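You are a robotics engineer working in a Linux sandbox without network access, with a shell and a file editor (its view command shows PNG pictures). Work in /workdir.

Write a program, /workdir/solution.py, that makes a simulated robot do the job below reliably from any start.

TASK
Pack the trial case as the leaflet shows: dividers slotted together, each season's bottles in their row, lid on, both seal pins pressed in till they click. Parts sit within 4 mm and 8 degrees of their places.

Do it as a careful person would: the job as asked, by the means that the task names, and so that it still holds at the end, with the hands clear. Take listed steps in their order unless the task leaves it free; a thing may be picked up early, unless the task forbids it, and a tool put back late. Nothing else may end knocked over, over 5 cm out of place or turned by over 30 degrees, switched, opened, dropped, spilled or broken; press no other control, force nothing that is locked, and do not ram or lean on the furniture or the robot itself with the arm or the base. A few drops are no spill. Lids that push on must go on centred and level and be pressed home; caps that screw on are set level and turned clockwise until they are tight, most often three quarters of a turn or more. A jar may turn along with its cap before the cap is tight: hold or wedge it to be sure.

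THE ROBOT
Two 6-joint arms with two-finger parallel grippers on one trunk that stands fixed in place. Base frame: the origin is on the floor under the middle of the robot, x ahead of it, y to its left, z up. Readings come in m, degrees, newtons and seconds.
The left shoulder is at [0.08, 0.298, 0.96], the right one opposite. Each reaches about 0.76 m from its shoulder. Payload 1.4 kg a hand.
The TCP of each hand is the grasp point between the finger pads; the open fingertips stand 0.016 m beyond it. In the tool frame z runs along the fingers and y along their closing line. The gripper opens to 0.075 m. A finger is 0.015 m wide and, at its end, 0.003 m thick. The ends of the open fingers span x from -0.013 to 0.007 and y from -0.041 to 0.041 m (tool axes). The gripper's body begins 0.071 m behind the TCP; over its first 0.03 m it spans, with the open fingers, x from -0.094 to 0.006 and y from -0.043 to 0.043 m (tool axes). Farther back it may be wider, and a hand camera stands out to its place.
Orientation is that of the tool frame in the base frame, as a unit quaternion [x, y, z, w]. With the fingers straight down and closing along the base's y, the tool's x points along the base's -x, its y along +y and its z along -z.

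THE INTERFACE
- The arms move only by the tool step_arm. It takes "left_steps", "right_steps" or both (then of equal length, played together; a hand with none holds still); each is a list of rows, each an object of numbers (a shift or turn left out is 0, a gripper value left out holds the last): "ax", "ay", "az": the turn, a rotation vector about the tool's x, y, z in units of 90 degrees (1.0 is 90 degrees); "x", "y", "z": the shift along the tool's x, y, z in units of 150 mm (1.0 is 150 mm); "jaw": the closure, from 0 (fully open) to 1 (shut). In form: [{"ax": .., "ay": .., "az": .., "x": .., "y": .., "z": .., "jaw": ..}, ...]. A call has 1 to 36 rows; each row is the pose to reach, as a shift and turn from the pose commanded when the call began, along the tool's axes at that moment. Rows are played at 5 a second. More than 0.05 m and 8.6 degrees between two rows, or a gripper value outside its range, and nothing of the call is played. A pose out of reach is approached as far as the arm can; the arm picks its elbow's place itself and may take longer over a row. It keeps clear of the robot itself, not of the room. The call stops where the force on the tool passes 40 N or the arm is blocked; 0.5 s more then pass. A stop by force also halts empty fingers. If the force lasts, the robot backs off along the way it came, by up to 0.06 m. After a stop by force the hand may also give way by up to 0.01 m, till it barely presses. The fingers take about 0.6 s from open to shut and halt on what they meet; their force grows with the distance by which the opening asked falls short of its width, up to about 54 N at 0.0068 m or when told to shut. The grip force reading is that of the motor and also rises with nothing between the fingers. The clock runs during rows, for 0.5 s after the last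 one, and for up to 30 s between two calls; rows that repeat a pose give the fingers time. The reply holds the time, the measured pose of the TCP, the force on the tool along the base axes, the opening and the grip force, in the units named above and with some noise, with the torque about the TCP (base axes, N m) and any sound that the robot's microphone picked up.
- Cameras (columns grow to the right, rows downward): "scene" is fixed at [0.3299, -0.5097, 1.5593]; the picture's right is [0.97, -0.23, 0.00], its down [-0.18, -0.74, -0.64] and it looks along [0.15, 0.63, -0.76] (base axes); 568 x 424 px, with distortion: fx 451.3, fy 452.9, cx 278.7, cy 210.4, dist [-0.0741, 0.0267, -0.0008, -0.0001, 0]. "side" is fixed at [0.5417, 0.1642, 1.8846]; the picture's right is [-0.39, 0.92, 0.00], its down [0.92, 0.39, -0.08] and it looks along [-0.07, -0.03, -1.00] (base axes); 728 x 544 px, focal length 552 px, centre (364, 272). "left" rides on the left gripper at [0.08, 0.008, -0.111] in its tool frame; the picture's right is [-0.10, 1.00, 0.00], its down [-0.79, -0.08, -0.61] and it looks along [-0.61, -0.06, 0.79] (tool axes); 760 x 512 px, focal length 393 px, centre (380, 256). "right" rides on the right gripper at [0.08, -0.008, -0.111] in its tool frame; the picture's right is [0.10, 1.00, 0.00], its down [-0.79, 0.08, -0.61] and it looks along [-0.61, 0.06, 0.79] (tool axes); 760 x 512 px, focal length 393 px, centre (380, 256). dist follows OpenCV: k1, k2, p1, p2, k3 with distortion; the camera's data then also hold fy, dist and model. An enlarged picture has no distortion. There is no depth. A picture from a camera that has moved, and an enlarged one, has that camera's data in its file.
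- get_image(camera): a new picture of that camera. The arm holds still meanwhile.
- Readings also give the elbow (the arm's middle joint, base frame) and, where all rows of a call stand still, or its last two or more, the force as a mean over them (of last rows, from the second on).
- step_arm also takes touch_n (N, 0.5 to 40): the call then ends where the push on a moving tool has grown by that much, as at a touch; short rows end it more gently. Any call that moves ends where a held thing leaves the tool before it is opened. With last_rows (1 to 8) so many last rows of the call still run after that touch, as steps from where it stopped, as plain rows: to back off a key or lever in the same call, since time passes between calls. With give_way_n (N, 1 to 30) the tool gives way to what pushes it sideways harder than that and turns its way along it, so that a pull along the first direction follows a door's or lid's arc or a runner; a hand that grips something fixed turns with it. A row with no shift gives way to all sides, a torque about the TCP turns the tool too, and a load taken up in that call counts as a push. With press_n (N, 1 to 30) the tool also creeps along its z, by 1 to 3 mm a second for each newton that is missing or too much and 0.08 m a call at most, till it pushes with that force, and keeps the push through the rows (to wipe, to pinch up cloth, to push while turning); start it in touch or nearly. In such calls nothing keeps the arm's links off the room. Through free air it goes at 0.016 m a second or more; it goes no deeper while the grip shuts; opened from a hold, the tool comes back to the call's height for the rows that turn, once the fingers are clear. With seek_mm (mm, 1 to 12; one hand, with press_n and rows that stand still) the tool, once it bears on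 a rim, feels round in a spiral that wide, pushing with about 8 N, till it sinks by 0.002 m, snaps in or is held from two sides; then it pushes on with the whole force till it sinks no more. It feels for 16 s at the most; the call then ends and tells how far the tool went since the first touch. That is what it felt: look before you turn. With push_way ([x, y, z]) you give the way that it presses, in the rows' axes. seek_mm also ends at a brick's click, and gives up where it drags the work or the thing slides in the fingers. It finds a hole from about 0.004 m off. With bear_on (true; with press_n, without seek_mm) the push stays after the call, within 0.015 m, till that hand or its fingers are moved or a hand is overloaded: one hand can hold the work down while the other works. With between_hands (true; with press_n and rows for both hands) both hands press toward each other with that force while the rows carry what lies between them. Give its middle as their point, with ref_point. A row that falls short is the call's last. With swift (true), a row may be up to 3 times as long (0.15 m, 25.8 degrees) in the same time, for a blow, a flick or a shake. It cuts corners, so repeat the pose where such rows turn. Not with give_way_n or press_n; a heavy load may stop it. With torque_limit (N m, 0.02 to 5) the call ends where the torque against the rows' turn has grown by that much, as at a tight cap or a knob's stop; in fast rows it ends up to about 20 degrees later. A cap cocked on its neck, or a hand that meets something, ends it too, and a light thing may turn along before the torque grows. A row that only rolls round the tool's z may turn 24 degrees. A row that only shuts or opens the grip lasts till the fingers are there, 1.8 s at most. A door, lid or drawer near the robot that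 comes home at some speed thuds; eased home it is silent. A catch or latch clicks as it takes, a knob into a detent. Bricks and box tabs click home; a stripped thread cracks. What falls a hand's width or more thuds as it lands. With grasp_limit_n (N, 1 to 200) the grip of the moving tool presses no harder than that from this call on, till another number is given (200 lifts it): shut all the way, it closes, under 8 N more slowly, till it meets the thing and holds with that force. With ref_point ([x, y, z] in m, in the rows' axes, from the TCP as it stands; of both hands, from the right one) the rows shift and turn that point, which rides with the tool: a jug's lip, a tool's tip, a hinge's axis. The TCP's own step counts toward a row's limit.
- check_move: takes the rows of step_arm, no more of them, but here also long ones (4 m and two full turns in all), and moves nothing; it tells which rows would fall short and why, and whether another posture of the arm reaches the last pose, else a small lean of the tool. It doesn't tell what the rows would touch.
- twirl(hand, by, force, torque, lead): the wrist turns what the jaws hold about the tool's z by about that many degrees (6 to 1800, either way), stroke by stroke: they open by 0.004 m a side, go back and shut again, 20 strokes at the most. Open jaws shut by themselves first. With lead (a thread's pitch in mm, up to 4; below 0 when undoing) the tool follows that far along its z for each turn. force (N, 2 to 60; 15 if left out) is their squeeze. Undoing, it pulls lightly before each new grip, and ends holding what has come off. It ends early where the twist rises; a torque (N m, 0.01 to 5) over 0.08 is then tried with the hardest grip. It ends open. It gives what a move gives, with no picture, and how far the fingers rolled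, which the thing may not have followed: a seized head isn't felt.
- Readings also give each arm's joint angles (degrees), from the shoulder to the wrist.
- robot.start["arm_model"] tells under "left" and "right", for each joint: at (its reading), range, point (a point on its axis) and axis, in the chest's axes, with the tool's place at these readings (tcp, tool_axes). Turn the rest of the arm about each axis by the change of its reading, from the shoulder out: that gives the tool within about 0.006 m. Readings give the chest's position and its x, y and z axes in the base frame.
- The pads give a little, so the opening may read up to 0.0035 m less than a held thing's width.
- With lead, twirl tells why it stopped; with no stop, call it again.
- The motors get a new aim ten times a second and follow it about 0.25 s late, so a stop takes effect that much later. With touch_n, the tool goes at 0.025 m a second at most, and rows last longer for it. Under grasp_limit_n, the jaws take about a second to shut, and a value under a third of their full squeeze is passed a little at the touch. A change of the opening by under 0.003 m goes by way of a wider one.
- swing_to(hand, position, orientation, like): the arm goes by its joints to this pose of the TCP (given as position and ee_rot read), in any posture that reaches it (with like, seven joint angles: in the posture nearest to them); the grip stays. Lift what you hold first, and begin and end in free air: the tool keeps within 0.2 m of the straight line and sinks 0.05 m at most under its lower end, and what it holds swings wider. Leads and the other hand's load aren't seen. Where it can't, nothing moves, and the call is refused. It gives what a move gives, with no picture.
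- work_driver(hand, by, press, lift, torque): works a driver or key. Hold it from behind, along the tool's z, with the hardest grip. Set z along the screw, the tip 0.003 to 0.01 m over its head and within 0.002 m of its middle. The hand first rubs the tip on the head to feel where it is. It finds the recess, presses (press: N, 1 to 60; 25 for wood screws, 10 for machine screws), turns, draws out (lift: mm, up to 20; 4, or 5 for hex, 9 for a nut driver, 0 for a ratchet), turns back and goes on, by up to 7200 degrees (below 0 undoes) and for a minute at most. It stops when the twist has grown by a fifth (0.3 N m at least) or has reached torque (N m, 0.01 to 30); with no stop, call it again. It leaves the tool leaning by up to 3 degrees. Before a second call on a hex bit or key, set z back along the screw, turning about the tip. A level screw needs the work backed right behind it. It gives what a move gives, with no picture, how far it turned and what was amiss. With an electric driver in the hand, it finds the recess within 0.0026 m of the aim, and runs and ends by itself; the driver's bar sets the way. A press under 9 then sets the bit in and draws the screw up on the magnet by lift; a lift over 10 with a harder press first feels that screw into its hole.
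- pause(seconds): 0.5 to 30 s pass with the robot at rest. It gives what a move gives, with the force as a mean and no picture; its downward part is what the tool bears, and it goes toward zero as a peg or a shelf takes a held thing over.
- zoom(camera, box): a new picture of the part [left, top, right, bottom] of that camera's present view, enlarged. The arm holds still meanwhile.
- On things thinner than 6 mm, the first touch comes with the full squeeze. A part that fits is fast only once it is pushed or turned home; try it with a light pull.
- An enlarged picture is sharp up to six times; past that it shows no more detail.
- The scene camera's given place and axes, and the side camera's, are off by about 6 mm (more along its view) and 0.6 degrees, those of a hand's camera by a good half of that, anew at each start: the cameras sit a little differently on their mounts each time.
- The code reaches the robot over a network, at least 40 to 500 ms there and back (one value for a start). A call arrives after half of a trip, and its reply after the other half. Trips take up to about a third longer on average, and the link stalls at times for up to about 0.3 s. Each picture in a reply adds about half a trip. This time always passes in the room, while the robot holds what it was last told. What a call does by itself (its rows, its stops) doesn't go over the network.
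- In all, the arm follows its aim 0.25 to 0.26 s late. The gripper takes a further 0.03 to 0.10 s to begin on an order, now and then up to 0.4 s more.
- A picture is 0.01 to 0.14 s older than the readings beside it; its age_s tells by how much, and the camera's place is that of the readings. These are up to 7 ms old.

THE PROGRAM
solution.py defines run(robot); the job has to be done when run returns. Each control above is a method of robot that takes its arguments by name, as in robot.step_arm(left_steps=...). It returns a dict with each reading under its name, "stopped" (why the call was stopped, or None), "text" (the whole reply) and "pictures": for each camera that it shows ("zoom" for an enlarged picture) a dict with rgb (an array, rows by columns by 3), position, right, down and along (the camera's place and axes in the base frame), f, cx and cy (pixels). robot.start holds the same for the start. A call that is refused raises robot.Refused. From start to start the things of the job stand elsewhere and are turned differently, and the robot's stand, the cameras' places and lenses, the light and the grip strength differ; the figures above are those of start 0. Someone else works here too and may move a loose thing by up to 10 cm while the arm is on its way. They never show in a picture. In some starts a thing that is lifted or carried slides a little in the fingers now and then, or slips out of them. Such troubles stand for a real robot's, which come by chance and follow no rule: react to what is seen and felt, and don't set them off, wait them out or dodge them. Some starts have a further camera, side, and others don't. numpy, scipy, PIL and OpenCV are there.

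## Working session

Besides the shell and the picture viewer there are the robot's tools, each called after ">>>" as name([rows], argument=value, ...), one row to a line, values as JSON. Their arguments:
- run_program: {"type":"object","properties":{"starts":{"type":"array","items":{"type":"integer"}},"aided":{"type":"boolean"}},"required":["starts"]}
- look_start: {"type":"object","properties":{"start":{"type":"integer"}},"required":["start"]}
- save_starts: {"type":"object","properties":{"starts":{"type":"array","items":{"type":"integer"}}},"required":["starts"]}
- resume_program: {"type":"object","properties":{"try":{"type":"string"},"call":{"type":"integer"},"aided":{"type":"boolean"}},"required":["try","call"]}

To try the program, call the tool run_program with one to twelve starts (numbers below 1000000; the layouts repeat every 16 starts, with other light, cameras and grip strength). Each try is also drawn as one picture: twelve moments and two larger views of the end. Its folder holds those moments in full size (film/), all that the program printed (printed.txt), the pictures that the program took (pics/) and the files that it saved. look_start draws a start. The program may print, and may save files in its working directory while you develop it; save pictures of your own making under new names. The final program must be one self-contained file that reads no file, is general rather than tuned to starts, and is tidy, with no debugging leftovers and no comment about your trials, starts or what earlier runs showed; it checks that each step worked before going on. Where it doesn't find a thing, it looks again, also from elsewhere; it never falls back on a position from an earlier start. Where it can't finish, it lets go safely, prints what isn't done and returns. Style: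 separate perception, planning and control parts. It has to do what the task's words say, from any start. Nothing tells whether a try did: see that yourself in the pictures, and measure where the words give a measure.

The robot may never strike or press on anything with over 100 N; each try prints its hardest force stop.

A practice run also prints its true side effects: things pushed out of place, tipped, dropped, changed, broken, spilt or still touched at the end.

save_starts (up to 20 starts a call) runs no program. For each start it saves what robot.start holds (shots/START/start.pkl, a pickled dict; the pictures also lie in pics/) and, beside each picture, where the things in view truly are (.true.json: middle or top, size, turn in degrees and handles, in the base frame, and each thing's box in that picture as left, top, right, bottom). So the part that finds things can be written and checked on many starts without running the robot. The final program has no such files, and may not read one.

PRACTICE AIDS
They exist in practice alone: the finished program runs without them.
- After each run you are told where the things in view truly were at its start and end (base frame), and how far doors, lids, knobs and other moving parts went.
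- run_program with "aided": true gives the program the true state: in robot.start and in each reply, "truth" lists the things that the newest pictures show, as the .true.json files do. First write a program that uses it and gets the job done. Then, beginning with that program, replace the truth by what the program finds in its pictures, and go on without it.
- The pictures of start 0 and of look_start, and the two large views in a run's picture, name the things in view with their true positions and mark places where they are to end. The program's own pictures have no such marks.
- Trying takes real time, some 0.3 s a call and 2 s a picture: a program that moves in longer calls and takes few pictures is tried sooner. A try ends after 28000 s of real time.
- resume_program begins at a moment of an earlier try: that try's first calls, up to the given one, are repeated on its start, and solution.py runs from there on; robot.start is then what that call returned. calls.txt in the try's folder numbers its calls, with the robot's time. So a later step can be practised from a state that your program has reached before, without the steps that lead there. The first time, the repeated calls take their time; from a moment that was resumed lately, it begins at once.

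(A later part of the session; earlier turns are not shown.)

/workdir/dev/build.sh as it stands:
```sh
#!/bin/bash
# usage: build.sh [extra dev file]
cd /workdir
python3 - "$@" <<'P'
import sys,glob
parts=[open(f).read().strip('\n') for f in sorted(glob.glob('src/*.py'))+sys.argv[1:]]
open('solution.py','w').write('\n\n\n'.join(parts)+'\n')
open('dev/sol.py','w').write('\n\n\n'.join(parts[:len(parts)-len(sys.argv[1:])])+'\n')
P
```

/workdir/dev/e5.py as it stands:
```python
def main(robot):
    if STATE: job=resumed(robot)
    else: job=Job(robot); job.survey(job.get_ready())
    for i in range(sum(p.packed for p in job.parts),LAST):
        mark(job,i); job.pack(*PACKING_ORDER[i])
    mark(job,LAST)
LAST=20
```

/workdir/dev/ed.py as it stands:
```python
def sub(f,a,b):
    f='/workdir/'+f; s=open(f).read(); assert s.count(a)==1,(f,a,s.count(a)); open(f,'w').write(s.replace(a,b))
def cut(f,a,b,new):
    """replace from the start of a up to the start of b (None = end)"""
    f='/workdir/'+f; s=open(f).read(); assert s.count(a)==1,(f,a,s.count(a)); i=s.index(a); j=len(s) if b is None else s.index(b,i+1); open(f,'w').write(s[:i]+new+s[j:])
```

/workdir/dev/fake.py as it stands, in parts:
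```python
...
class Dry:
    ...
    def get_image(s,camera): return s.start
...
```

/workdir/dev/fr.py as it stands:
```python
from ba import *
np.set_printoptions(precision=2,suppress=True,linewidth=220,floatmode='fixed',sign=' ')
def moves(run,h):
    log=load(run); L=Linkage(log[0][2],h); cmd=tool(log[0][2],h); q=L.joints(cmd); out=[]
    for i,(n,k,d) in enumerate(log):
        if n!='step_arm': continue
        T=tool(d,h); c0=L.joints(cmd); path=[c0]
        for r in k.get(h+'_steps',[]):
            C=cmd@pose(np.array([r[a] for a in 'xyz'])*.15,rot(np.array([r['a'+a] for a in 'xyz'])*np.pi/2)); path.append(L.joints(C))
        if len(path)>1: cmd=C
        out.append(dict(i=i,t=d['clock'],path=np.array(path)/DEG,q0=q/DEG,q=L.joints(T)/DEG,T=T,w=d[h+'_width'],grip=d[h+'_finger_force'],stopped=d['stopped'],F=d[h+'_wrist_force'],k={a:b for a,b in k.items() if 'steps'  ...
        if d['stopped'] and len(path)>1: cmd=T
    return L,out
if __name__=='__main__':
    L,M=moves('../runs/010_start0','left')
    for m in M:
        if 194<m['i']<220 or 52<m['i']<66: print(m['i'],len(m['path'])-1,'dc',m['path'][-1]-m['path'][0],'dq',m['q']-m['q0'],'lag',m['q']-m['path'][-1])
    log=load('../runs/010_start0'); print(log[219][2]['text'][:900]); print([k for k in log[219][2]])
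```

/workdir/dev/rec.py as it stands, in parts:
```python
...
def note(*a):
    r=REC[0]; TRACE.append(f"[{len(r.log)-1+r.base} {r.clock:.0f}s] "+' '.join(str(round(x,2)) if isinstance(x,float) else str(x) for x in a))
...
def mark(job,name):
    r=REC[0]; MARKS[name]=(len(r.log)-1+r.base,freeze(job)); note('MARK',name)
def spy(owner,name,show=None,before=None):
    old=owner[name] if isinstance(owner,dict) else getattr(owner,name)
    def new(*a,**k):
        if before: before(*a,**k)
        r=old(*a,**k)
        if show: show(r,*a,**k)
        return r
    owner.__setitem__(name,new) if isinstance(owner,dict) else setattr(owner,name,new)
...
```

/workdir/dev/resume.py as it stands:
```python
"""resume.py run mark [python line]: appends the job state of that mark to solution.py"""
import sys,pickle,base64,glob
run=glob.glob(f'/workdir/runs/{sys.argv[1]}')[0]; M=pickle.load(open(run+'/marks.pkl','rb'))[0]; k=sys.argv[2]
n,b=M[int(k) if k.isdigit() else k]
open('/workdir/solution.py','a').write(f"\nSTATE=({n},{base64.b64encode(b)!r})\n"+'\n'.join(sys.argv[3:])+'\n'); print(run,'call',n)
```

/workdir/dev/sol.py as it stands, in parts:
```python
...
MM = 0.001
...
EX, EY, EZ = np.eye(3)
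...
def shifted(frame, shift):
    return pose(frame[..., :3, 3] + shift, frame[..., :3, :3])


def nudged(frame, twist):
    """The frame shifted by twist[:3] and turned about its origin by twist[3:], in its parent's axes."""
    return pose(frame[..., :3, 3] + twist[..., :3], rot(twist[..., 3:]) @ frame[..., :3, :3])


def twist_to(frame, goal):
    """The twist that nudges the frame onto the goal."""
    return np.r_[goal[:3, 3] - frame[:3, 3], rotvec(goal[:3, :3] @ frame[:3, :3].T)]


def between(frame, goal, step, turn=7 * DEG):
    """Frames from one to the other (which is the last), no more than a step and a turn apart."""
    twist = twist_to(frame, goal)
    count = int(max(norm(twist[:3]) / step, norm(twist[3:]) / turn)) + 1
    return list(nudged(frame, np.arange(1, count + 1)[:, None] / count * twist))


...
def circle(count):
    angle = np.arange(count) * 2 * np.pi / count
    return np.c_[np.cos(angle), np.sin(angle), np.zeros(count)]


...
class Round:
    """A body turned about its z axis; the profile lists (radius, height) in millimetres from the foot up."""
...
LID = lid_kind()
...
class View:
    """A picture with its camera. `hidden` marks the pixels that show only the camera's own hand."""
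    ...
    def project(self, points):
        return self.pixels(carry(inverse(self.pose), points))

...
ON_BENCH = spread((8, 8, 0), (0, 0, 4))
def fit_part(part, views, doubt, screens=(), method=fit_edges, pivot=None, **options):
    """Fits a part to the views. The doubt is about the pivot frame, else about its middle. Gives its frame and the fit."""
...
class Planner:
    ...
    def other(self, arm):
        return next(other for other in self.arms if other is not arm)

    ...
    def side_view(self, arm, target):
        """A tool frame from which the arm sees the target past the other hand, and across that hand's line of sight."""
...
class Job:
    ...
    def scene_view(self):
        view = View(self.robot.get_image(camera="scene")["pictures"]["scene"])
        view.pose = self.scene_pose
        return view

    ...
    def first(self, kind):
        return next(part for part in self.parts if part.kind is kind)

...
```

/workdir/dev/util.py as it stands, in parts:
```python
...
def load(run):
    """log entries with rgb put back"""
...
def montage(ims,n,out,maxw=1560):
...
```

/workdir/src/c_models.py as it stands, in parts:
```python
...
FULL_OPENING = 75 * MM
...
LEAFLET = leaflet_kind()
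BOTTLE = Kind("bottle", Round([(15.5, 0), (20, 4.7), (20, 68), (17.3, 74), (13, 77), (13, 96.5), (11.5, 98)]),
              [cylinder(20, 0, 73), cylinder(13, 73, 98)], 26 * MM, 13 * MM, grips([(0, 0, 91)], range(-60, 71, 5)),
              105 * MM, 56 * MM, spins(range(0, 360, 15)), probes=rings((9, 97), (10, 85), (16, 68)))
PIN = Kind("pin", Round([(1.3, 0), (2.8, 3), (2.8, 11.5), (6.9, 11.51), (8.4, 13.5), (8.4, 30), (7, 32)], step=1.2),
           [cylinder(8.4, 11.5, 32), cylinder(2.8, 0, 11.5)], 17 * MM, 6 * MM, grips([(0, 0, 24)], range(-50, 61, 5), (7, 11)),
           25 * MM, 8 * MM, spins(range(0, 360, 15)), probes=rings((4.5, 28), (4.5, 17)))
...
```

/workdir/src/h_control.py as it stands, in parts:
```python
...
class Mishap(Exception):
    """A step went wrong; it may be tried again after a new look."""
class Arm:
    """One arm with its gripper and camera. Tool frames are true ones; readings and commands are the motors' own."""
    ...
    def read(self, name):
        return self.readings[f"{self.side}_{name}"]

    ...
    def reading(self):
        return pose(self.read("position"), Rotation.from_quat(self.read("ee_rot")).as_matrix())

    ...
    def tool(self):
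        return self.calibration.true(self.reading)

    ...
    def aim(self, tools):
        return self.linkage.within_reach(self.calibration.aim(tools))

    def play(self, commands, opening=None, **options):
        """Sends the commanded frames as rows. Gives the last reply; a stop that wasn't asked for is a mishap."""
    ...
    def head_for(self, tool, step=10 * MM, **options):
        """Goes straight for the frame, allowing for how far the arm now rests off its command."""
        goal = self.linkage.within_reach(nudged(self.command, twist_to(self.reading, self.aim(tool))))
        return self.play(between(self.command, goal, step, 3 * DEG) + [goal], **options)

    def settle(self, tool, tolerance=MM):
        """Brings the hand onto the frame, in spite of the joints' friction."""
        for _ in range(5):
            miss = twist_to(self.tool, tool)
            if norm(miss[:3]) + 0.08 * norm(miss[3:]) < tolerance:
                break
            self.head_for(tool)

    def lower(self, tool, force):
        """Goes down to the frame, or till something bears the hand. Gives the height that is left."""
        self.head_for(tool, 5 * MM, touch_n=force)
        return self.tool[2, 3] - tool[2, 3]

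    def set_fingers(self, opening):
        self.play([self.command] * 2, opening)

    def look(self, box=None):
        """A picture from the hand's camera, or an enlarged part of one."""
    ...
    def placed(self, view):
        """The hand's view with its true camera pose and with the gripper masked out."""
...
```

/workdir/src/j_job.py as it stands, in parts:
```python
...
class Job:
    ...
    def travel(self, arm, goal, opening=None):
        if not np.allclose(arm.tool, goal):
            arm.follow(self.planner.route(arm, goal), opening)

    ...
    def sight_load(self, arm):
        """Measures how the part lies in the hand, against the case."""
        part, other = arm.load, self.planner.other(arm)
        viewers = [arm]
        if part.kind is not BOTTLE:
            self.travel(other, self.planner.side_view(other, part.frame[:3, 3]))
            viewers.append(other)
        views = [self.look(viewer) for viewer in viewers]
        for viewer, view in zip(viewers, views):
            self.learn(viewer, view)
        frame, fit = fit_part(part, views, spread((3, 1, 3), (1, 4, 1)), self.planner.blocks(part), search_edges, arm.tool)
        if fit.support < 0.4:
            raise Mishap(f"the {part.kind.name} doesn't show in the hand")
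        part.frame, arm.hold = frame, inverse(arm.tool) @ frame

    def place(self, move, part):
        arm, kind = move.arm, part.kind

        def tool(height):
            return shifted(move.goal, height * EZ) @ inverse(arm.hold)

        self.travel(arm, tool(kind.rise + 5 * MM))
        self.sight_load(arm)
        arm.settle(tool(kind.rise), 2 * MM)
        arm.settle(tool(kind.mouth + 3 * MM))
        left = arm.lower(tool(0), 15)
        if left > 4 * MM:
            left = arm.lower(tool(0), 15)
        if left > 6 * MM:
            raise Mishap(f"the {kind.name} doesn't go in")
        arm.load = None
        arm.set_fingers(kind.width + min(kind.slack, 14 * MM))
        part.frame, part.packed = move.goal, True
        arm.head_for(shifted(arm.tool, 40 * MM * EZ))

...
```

View /workdir/tmp/a.png

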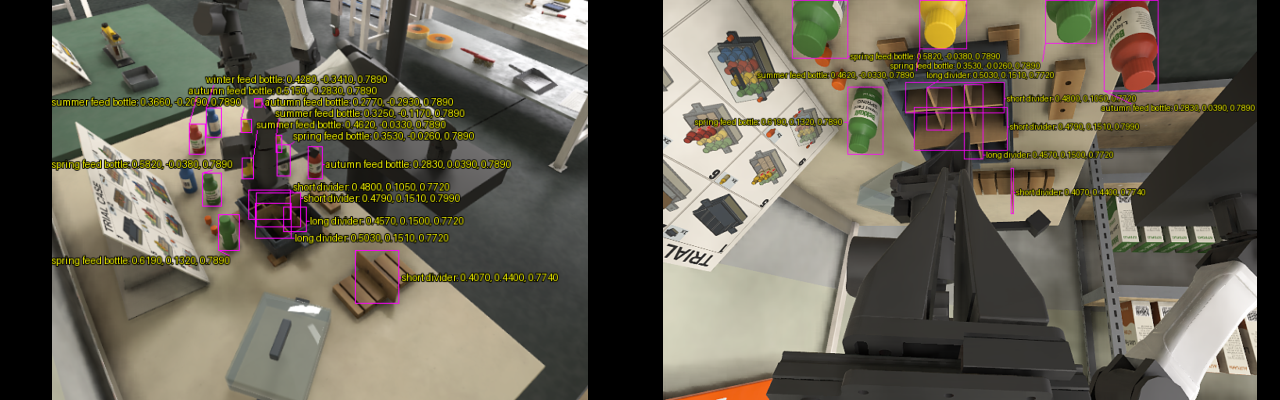

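```bash
cd /workdir/dev && python3 - <<'E'
from ed import *
sub('src/c_models.py','''Round([(15.5, 0), (20, 4.7), (20, 68), (17.3, 74), (13, 77), (13, 96.5), (11.5, 98)]),
''','''Round([(15.5, 0), (18, 1.3), (20, 4.2), (20, 66.3), (17.7, 70.2), (10.2, 78.7), (10.2, 81.8),
                               (13, 82), (13, 96.5), (11.5, 98)]),
''')
cut('src/h_control.py','    def lower(self','    def set_fingers','''    def lower(self, tool):
        """Goes down to the frame in short stages, or till something bears the hand. Gives the height that is left."""
        lag = self.reading[2, 3] - self.command[2, 3]
        for _ in range(12):
            left = self.tool[2, 3] - tool[2, 3]
            if left < 0.5 * MM or self.reading[2, 3] - self.command[2, 3] > lag + min(5 * MM + 2 * left, 16 * MM):
                break
            self.head_for(shifted(tool, max(left - 14 * MM, -3 * MM) * EZ), 5 * MM)
        return self.tool[2, 3] - tool[2, 3]

    def insert(self, tool, mouth, tolerance):
        """Lowers the load into its seat from over the mouth; where it catches, backs off and tries a little aside."""
        height = mouth
        for aside in np.vstack([np.zeros((2, 3)), 1.5 * MM * circle(4)]):
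            self.settle(shifted(tool, aside + (height + 4 * MM) * EZ))
            free = twist_to(self.reading, self.command)
            height = self.lower(shifted(tool, aside))
            if height < tolerance:
                return True
            self.play(between(self.command, nudged(self.aim(shifted(tool, (height + 4 * MM) * EZ)), free), 10 * MM))
        return False

''')
cut('src/j_job.py','''        arm.settle(tool(kind.mouth + 3 * MM))''','''            raise Mishap(f"the {kind.name} doesn't go in")''','''        if not arm.insert(tool(0), kind.mouth, 4 * MM):
''')
cut('src/j_job.py','''        viewers = [arm]
''','''        views = [self.look(viewer)''','''        self.travel(other, self.planner.side_view(other, part.frame[:3, 3]), FULL_OPENING)
''')
sub('src/j_job.py','''        views = [self.look(viewer) for viewer in viewers]
        for viewer, view in zip(viewers, views):''','''        views = [self.look(viewer) for viewer in self.arms]
        for viewer, view in zip(self.arms, views):''')
E
cat > e6.py <<'E'
_ins=Arm.insert
def ins(self,tool,mouth,tol):
    if self.load.kind is not PIN: return _ins(self,tool,mouth,tol)
    job=JOB[0]; o=job.planner.other(self)
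    def snap():
        v=self.placed(o.look()) if 0 else None
        c=View(o.robot.get_image(camera=o.side)['pictures'][o.side]); c.pose=o.tool@o.mount; p=c.project(self.load.frame[:3,3]+[0,0,.012]); o.look([int(x) for x in (*(p-[66,44]),*(p+[66,44]))])
    self.settle(shifted(tool,14*MM*EZ),.7*MM); snap()
    self.lower(tool); snap()
    for n in (10,20,30):
        r=self.play([self.command]*8,press_n=n,push_way=(-self.command[2,:3]).tolist()); note('press',n,twist_to(tool,self.tool)/U,np.array(self.read('wrist_force')),[l for l in r['text'].split('\n') if not l.startswith(('left','right','chest','clock'))]); snap()
        if 'click' in r['text']: break
    return True
Arm.insert=ins
E
./build.sh dev/rec.py dev/e5.py dev/e6.py; python3 resume.py 010_start4 17
```

```text
/workdir/runs/010_start4 call 414
```

>>> resume_program(try="010_start4", call=414, aided=true)

```text
start 4: the program ran to its end; ended at 768 s after 9 calls; force stops 0; side effects: none; picture: runs/011_start4/film.png
truly, at the start (base frame, m): long divider middle [0.393, 0.44, 0.774], turned -90.0 degrees; long divider middle [0.429, 0.44, 0.774], turned -90.0 degrees; short divider middle [0.285, 0.44, 0.774], turned -90.0 degrees; short divider middle [0.321, 0.44, 0.774], turned -90.0 degrees; short divider middle [0.357, 0.44, 0.774], turned -90.0 degrees; spring feed bottle middle [0.501, -0.064, 0.789], turned -108.0 degrees; spring feed bottle middle [0.282, -0.165, 0.789], turned 119.0 degrees; spring feed bottle middle [0.453, -0.186, 0.789], turned -89.0 degrees; summer feed bottle middle [0.574, -0.051, 0.789], turned -27.0 degrees; summer feed bottle middle [0.269, -0.356, 0.789], turned -157.0 degrees; summer feed bottle middle [0.386, -0.136, 0.789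], turned -166.0 degrees; autumn feed bottle middle [0.373, -0.216, 0.789], turned -167.0 degrees; autumn feed bottle middle [0.455, -0.28, 0.789], turned 156.0 degrees; autumn feed bottle middle [0.288, -0.06, 0.789], turned 118.0 degrees; winter feed bottle middle [0.549, 0.062, 0.789], turned 34.0 degrees; winter feed bottle middle [0.628, -0.199, 0.789], turned 102.0 degrees
truly, at the end (base frame, m): long divider middle [0.454, 0.15, 0.772], turned 90.0 degrees; long divider middle [0.408, 0.15, 0.772], turned 90.0 degrees; short divider middle [0.431, 0.105, 0.772], turned -180.0 degrees; short divider middle [0.431, 0.15, 0.772], turned -180.0 degrees; short divider middle [0.431, 0.196, 0.772], turned 180.0 degrees; spring feed bottle middle [0.43, 0.221, 0.793], turned -92.0 degrees; spring feed bottle middle [0.478, 0.22, 0.793], turned 164.0 degrees; spring feed bottle middle [0.386, 0.22, 0.793], turned -60.0 degrees; summer feed bottle middle [0.429, 0.172, 0.793], turned -10.0 degrees; summer feed bottle middle [0.383, 0.174, 0.793], turned -37.0 degrees; summer feed bottle middle [0.478, 0.172, 0.793], turned 165.0 degrees; autumn feed bottle middle [0.386, 0.129, 0.793], turned -137.0 degrees; autumn feed bottle middle [0.431, 0.128, 0.793], turned -159.0 degrees; autumn feed bottle middle [0.478, 0.127, 0.793], turned 118.0 degrees; winter feed bottle middle [0.386, 0.08, 0.793], turned 4.0 degrees; winter feed bottle middle [0.432, 0.083, 0.793], turned 133.0 degrees
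^^^^^^^^^^^^^^^^^^^^^^^^^^^^^^^^^^^^^^^^^^^^^
  File "solution.py", line 1210, in play
    raise Mishap(f"the {self.side} arm stopped: {reply['stopped']}")
<run_path>.Mishap: the left arm stopped: stopped in row 8 (left hand): the held thing left the tool; the commanded pose is now the measured one
```

```bash
cd /workdir/dev && cat >> e6.py <<'E'
_pack=Job.pack
def pk(self,kind,*a):
    T=self.first(LID).frame.copy()
    try: _pack(self,kind,*a)
    except Mishap:
        if kind is not LID: raise
        arm=self.arms[0]; arm.load=None; self.scene_view(); p=self.first(LID); p.frame=T
        p.frame,f=fit_part(p,[self.scene_view()],ON_BENCH*2,method=search_edges); mark(self,'again'); _pack(self,kind,*a)
Job.pack=pk
spy(Job,'pick',lambda r,j,m,p:(j.look(m.arm),j.scene_view()))
spy(Job,'place',lambda r,j,m,p:[j.look(a) for a in j.arms])
E
./build.sh dev/rec.py dev/e5.py dev/e6.py; python3 resume.py 010_start4 17
```

```text
/workdir/runs/010_start4 call 414
```

>>> resume_program(try="010_start4", call=414)

```text
start 4: the program ran to its end; ended at 829 s after 60 calls; force stops 1, the hardest at 40 N; side effects: none; picture: runs/012_start4/film.png
truly, at the start (base frame, m): long divider middle [0.393, 0.44, 0.774], turned -90.0 degrees; long divider middle [0.429, 0.44, 0.774], turned -90.0 degrees; short divider middle [0.285, 0.44, 0.774], turned -90.0 degrees; short divider middle [0.321, 0.44, 0.774], turned -90.0 degrees; short divider middle [0.357, 0.44, 0.774], turned -90.0 degrees; spring feed bottle middle [0.501, -0.064, 0.789], turned -108.0 degrees; spring feed bottle middle [0.282, -0.165, 0.789], turned 119.0 degrees; spring feed bottle middle [0.453, -0.186, 0.789], turned -89.0 degrees; summer feed bottle middle [0.574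, -0.051, 0.789], turned -27.0 degrees; summer feed bottle middle [0.269, -0.356, 0.789], turned -157.0 degrees; summer feed bottle middle [0.386, -0.136, 0.789], turned -166.0 degrees; autumn feed bottle middle [0.373, -0.216, 0.789], turned -167.0 degrees; autumn feed bottle middle [0.455, -0.28, 0.789], turned 156.0 degrees; autumn feed bottle middle [0.288, -0.06, 0.789], turned 118.0 degrees; winter feed bottle middle [0.549, 0.062, 0.789], turned 34.0 degrees; winter feed bottle middle [0.628, -0.199, 0.789], turned 102.0 degrees
truly, at the end (base frame, m): long divider middle [0.454, 0.15, 0.772], turned 90.0 degrees; long divider middle [0.408, 0.15, 0.772], turned 90.0 degrees; short divider middle [0.431, 0.105, 0.772], turned 180.0 degrees; short divider middle [0.431, 0.15, 0.772], turned 180.0 degrees; short divider middle [0.431, 0.196, 0.772], turned 180.0 degrees; spring feed bottle middle [0.43, 0.22, 0.793], turned -92.0 degrees; spring feed bottle middle [0.478, 0.22, 0.793], turned 164.0 degrees; spring feed bottle middle [0.386, 0.22, 0.793], turned -60.0 degrees; summer feed bottle middle [0.429, 0.172, 0.793], turned -10.0 degrees; summer feed bottle middle [0.384, 0.174, 0.793], turned -38.0 degrees; summer feed bottle middle [0.478, 0.172, 0.793], turned 164.0 degrees; autumn feed bottle middle [0.386, 0.129, 0.793], turned -137.0 degrees; autumn feed bottle middle [0.431, 0.128, 0.793], turned -159.0 degrees; autumn feed bottle middle [0.478, 0.126, 0.793], turned 118.0 degrees; winter feed bottle middle [0.386, 0.08, 0.793], turned 4.0 degrees; winter feed bottle middle [0.432, 0.083, 0.793], turned 132.0 degrees
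ution.py", line 1210, in play
    raise Mishap(f"the {self.side} arm stopped: {reply['stopped']}")
<run_path>.Mishap: the left arm stopped: stopped in row 1 (left hand): the force on the tool passed its limit at 40 N (the readings are from after the stop); the commanded pose is now the measured one
```

```bash
cd /workdir && cut -c1-330 runs/012_start4/trace.txt | grep -v '^  '
```

```text
[414 753s] MARK 17
[414 753s] PICK lid None left 2.55 [208.9 414.4   0. ] h18 t45 -> [ 0.   0.  53.8] h-90 t45
[416 757s] fit 0 pick lid [ 4.7  0.2 -3.9 -0.1  0.2  0.4] sup 0.88 n 160 at [213.4 414.6  -3.9   0.2   0.2 108.3]
[417 759s]  go settle left miss [ 0.4 -1.1  1.5 -0.2 -0.3  0.1] lag [ 0.5 -1.   1.5] F [-1.1 -0.7 -0.1] 
[418 760s]  go settle left miss [ 0.7 -0.  -0.6  0.1 -0.   0.2] lag [ 1.2 -1.1  1.1] F [-0.6 -0.7  0.4] 
[419 762s]  go settle left miss [-0.5 -0.1 -0.3  0.1 -0.   0.2] lag [ 0.7 -1.1  0.8] F [-1.2 -0.7  0.7] 
[420 763s]  fingers 0.0 17.5 59.8
[421 764s]  go pick left miss [ -7.8  -4.6 -20.7  -1.3   2.7   0.1] lag [ -7.6  -5.5 -18.8] F [-0.8 -0.1 -2.6] 
[427 776s] cam left [0. 0. 0. 0. 0. 0.] sup 0.00 n 0
[427 776s] cam right [-0.4  0.2  0.1  0.1  0.   0. ] sup 0.74 n 344
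[427 776s] fit 1 sight_load lid [ 1.3  0.6  2.3  0.2  3.2 -0.4] sup 0.93 n 398 at [  -1.6    7.9  106.1   -1.6    7.1 -179.3]
[428 778s]  go settle left miss [ 0.6 -1.4 -1.2  0.2  0.1 -0.1] lag [ 0.4 -1.3 -1.3] F [ 3.8  0.2 -0.2] 
[429 779s]  go settle left miss [-0.   0.2 -2.   0.2  0.2 -0.2] lag [ 0.3 -1.1 -3.2] F [-5.2 -1.8 -3.5] 
[430 780s]  go settle left miss [-0.4  0.  -1.  -0.1  0.2  0.1] lag [-0.  -1.1 -4.1] F [ 1.6  0.2 -1.7] 
[431 782s]  go settle left miss [ 0.1 -1.   4.8 -0.1 -0.4  0.1] lag [ 0.1 -2.   0.5] F [-1.6 -0.1 -0.8] 
[432 783s]  go settle left miss [-0.8  0.1 -1.8  0.   0.2 -0.1] lag [-0.7 -1.9 -1.1] F [-1.8 -0.3 -2.1] 
[433 784s]  go settle left miss [ 0.2 -0.2 -0.4 -0.1  0.1 -0.2] lag [-0.5 -2.1 -1.4] F [-1.8 -0.5 -1.9] 
[434 785s]  go lower left miss [ 1.2 -0.4  2.4 -0.1 -0.1  0.4] lag [ 0.7 -2.5  0.9] F [-0.1  0.  -2.4] 
[435 786s]  go lower left miss [ 1.1 -1.3  2.5 -0.2 -0.2  0.1] lag [ 1.8 -3.8  3.3] F [-0.2  0.1  0. ] 
[436 788s]  fingers 32.0 31.5 0.0
[437 789s]  go place left miss [-1.3  0.9 -3.7  0.   0.3 -0.1] lag [ 2.2 -4.5  0.5] F [-0.2 -0.4 -0.6] 
[439 789s] MARK 18
[439 789s] PICK pin orange left 1.11 [-112.4  142.3    0. ] h60 t0 -> [  0.  122.1  45.9] h75 t0
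[441 798s] fit 2 pick pin [ 0.2 -0.2 -0.5  0.1 -0.   0. ] sup 0.93 n 71 at [-112.2  142.1   -0.5    0.1   -0.    -0.1]
[442 800s]  go settle left miss [ 0.2 -0.8 -0.6 -0.  -0.2  0.1] lag [ 0.2 -0.7 -0.7] F [0.6 0.2 0.4] 
[443 801s]  go settle left miss [ 0.6  0.3  0.2 -0.  -0.2  0.2] lag [ 0.8 -0.5 -0.6] F [ 0.  -0.2  0.6] 
[444 803s]  fingers 0.0 15.6 60.0
[445 804s]  go pick left miss [-2.4 -0.7 -2.4 -0.   0.5 -0.1] lag [-1.9 -1.1 -2.8] F [ 1.3  0.6 -3.1] 
[451 809s] cam left [0. 0. 0. 0. 0. 0.] sup 0.00 n 0
[451 809s] cam right [-0.6 -0.1 -0.4 -0.1  0.2  0.1] sup 0.81 n 32
[451 809s] fit 3 sight_load pin [ 0.3  0.   0.4 -0.2  0.  -0. ] sup 0.89 n 39 at [  1.2 122.   76.3   0.2  -0.2 -14.8]
[452 811s]  go settle left miss [-0.4 -0.1 -1.2  0.   0.4  0.1] lag [ 0.7  0.1 -0.4] F [-0.4 -0.3  0.2] 
[453 812s]  go settle left miss [-0.2 -0.8  0.5  0.2 -0.1 -0. ] lag [ 0.5 -0.6  0.1] F [ 0.9 -0.3  0.7] 
[454 813s]  go settle left miss [ 0.1 -0.6  0.   0.2 -0.1 -0. ] lag [ 0.6 -1.1  0.2] F [0.1 0.3 0.1] 
[455 814s]  go settle left miss [-1.3  0.7 -0.4 -0.1  0.1  0. ] lag [-0.6 -0.5 -0.1] F [0.9 0.1 0.9] 
[456 815s]  go settle left miss [-0.9  0.4 -1.8 -0.2  0.2  0.1] lag [-1.5 -0.2 -1.8] F [-2.   0.2  0.6] 
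[457 816s]  go settle left miss [ 0.5  0.7 -0.3 -0.2  0.2  0. ] lag [-1.   0.4 -1.9] F [-1.3 -0.9 -0.2] 
[460 818s]  go lower left miss [ 1.5 -0.5  5.  -0.2 -0.3 -0.2] lag [ 0.5 -0.1  3. ] F [-0.6  0.1  2. ] 
[461 819s]  go lower left miss [ 1.2 -0.7  6.2 -0.  -0.5 -0.2] lag [ 1.8 -0.8  9. ] F [-4.2  0.6  5.3] 
[462 820s]  go lower left miss [ 1.2  0.1  5.5 -0.2 -0.7 -0.1] lag [ 3.  -0.8 14.3] F [-0.4 -0.5  7.6] 
[465 823s] press 10 [ 1.4 -0.1 -0.4 -0.3 -0.3 -0.2] [-0.6 -0.1  8.9] []
[468 825s] SOUND snap
[468 825s] press 20 [ 1.5 -0.1 -2.3 -0.9 -0.3 -0.3] [-1.6  1.6 18.8] ['heard: snap']
[471 828s] press 30 [ 1.2  0.1 -2.5 -1.4 -0.3 -0.1] [-3.5  2.4 28.5] []
[474 829s] STOP stopped in row 1 (left hand): the force on the tool passed its limit at 40 N (the readings are from after the stop); the commanded pose is now the measured one
[474 829s] MISHAP the left arm stopped: stopped in row 1 (left hand): the force on the tool passed its limit at 40 N (the readings are from after the stop); the commanded pose is now the measured one
[474 829s] Traceback (most recent call last):
<run_path>.Mishap: the left arm stopped: stopped in row 1 (left hand): the force on the tool passed its limit at 40 N (the readings are from after the stop); the commanded pose is now the measured one

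[474 829s] real 124.78 cpu 5.1
```

```bash
cd /workdir/dev && cat > t5.py <<'E'
from ev import *
log=load('../runs/012_start4'); ims=[]
for c in (422,426,427,438,450,451,459,464,467,470):
    for p in log[c-414][2]['pictures'].values(): ims.append(cv2.resize(cv2.imread(p['file']),(760,512)))
montage(ims,4,'../tmp/a.png',1900)
for c in (462,465,468,471,474): d=log[c-414][2]; print(c,d['left_position'],d['left_wrist_force'],d.get('left_mean force'),d['left_width'],d['left_joint angles'])
print({k:v for k,v in log[459-414][2]['pictures']['zoom'].items()},log[459-414][1], log[458-414][2]['pictures']['right']['along'])
E
python3 t5.py
```

```text
462 [0.4295, 0.27, 0.8253] [-0.4, -0.5, 7.6] None 0.0156 [-1.8, 36.4, 0.0, 93.0, 55.8, 89.9, 71.8]
465 [0.4297, 0.2698, 0.8225] [-0.6, -0.1, 8.9] [-1.81, 0.39, 9.53] 0.0156 [-1.9, 37.0, 0.0, 92.9, 55.7, 89.7, 71.6]
468 [0.4298, 0.2697, 0.8207] [-1.6, 1.6, 18.8] [-0.82, 0.79, 16.74] 0.0156 [-2.1, 37.2, 0.0, 93.0, 55.4, 89.2, 71.4]
471 [0.4296, 0.2698, 0.8205] [-3.5, 2.4, 28.5] [-2.36, 2.02, 26.09] 0.0156 [-2.4, 37.3, 0.0, 93.1, 55.3, 88.7, 71.2]
474 [0.4282, 0.2702, 0.8158] [1.2, 0.1, 0.5] [-2.45, 3.28, 28.18] 0.0266 [-2.6, 37.6, 0.0, 93.7, 54.5, 88.4, 71.2]
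{'position': array([0.2, 0. , 1. ]), 'right': array([-0.8,  0.6, -0.1]), 'down': array([0. , 0.1, 1. ]), 'along': array([ 0.7,  0.7, -0.1]), 'f': 2260.8, 'cx': 408.8, 'cy': 883.6, 'age_s': 0.018, 'id': (45, 'zoom'), 'file': '../runs/012_start4/pics/506_zoom.png'} {'camera': 'right', 'box': [309, 103, 441, 191]} [ 0.7  0.7 -0.1]
```

View /workdir/tmp/a.png

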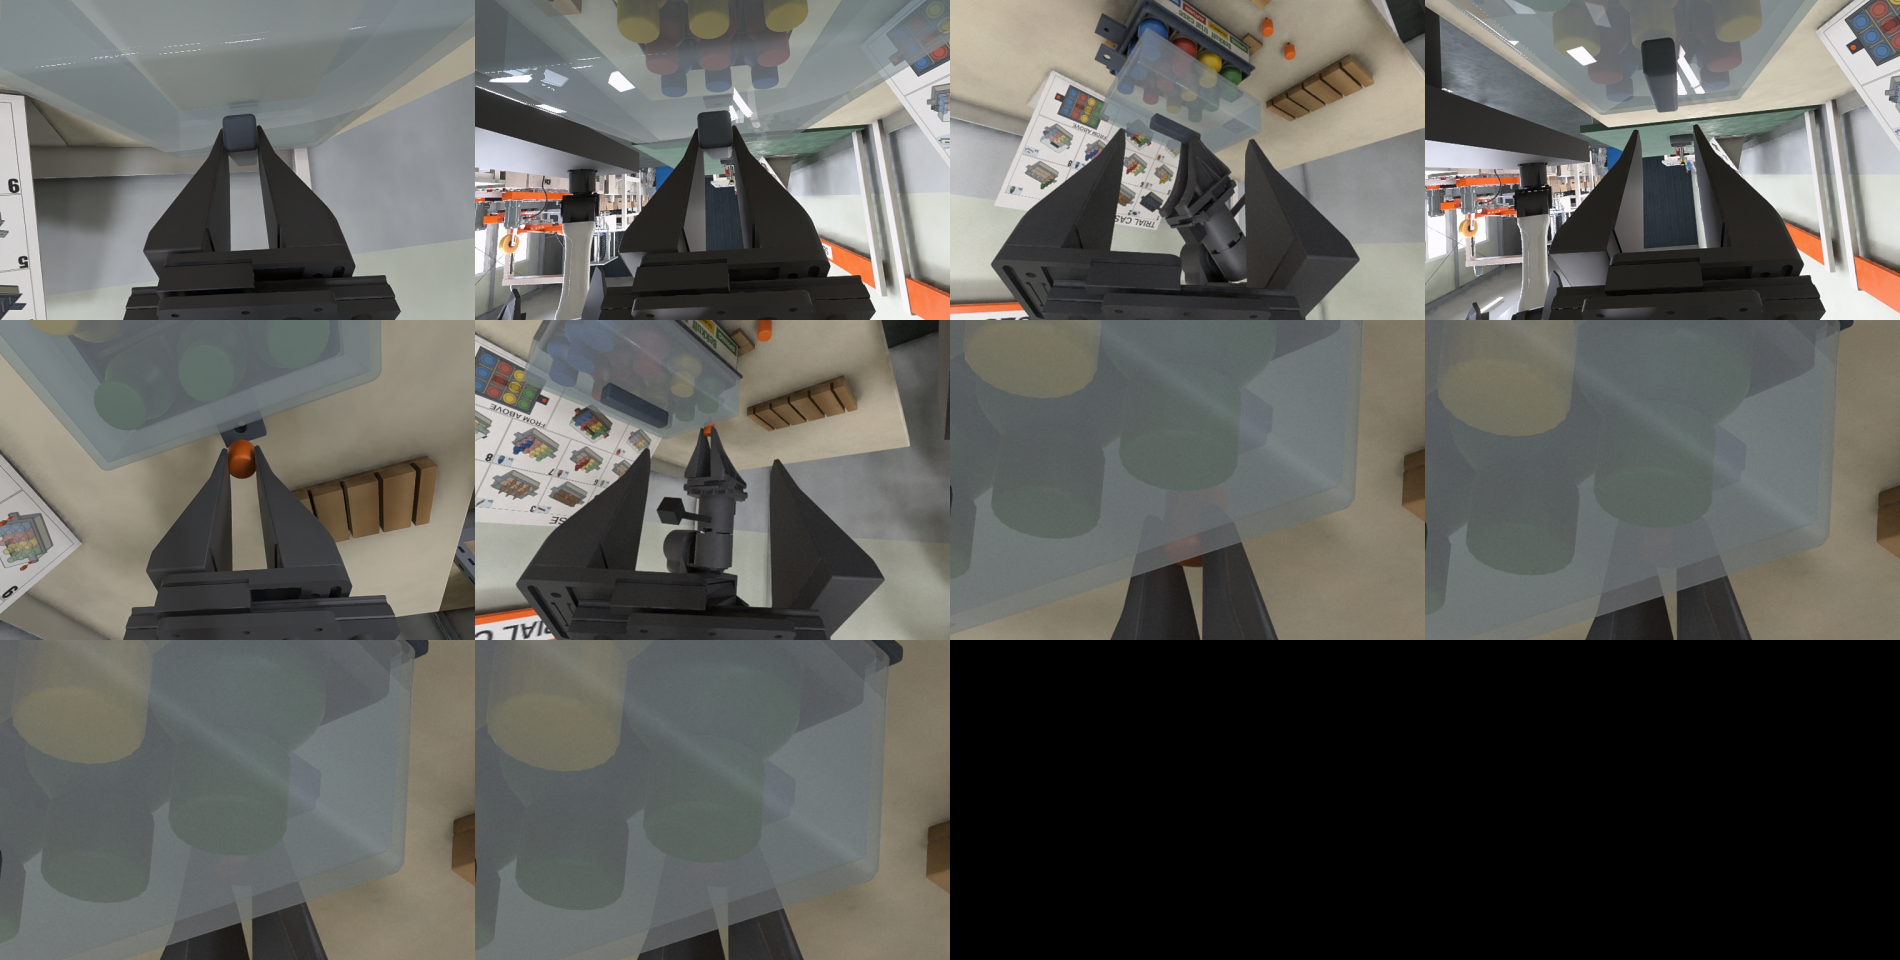

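```bash
cd /workdir && cut -c1-150 runs/011_start4/trace.txt | grep -v '^  ' | head -12; cd dev; cat > t5.py <<'E'
from fr import *
for r,c in (('010',422),('011',9),('012',10)):
    log=load(f'../runs/{r}_start4'); print(r,[[round(x[a]*150) for a in 'xyz']+[round(x['a'+a]*90) for a in 'xyz'] for x in log[c][1]['left_steps'][:9]], log[c][1]['left_steps'][0].keys(), log[c][2].get('heard'), log[c-1][2]['clock'], log[c][2]['clock'], log[c][2]['left_position'])
ims=[cv2.imread(sorted(glob.glob(f'../runs/{r}_start4/film/*'))[k])[200:,100:450] for r,k in (('010',0),('010',-1),('011',-1))]
ims+=[cv2.imread(f)[200:,100:450] for f in sorted(glob.glob('../runs/011_start4/film/*'))[-4:-1]]; print(sorted(os.listdir('../runs/011_start4/film')))
montage(ims,3,'../tmp/a.png')
E
python3 t5.py
```

```text
[414 753s] MARK 17
[414 753s] PICK lid None left 2.55 [208.9 414.4   0. ] h18 t45 -> [ 0.   0.  53.8] h-90 t45
[416 757s] fit 0 pick lid [ 4.5  0.7 -3.7 -0.1  0.2  0.6] sup 0.88 n 160 at [213.2 415.1  -3.7   0.2   0.2 108.5]
[417 759s]  go settle left miss [ 0.8 -1.6  1.5 -0.1 -0.3 -0.1] lag [ 0.9 -1.5  1.5] F [-3.6 -1.8 -0.3] 
[418 760s]  go settle left miss [ 0.2 -0.6 -0.3 -0.  -0.  -0. ] lag [ 1.1 -2.1  1.4] F [-1.2 -1.   0.3] 
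[419 762s]  go settle left miss [ 0.1  0.4  1.5  0.1 -0.   0. ] lag [ 1.3 -1.6  3. ] F [3.9 1.6 0.4] 
[420 763s]  go settle left miss [-0.1 -0.1 -0.7 -0.   0.1 -0. ] lag [ 1.2 -1.7  2.5] F [-1.1 -0.8  0.8] 
[421 764s]  fingers 0.0 17.5 60.5
[422 765s]  go pick left miss [ -9.3  -4.9 -20.9  -1.2   2.6   0.1] lag [ -8.   -6.3 -17.7] F [-1.1  0.3 -1.4] 
[423 768s] STOP stopped in row 8 (left hand): the held thing left the tool; the commanded pose is now the measured one
[423 768s] MISHAP the left arm stopped: stopped in row 8 (left hand): the held thing left the tool; the commanded pose is now the measured one
[423 768s] Traceback (most recent call last):
010 [[1, -9, -9, 1, 2, -1], [-12, -8, -26, 1, 2, -1], [-25, -8, -43, 1, 2, -1], [-39, -7, -60, 1, 2, -1], [-52, -7, -77, 1, 2, -1], [-64, -7, -96, 1, 2, -1], [-33, -10, -119, 1, 2, -1], [-6, -17, -141, 2, 3, 0], [-3, -38, -151, 6, 4, 6]] dict_keys(['x', 'y', 'z', 'ax', 'ay', 'az']) None 764.5 766.5 [0.5934, 0.5304, 0.9217]
011 [[5, -4, -9, 0, 3, 0], [-8, -4, -26, 0, 3, 0], [-22, -3, -43, 0, 3, 0], [-35, -3, -60, 0, 3, 0], [-49, -3, -77, 0, 3, 0], [-59, -4, -96, 0, 3, 0], [-30, -8, -118, 0, 3, 0], [-2, -14, -141, 1, 3, 1], [1, -35, -151, 5, 5, 7]] dict_keys(['x', 'y', 'z', 'ax', 'ay', 'az']) None 765.4 767.5 [0.5829, 0.5315, 0.9287]Traceback (most recent call last):
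  File "/workdir/dev/t5.py", line 3, in <module>
    log=load(f'../runs/{r}_start4'); print(r,[[round(x[a]*150) for a in 'xyz']+[round(x['a'+a]*90) for a in 'xyz'] for x in log[c][1]['left_steps'][:9]], log[c][1]['left_steps'][0].keys(), log[c][2].get('heard'), log[c-1][2]['clock'], log[c][2]['clock'], log[c][2]['left_position'])
                                                                                                                                                                                                                     ~~~~~~~~~~~^^^^^^^^^
KeyError: 'clock'
```

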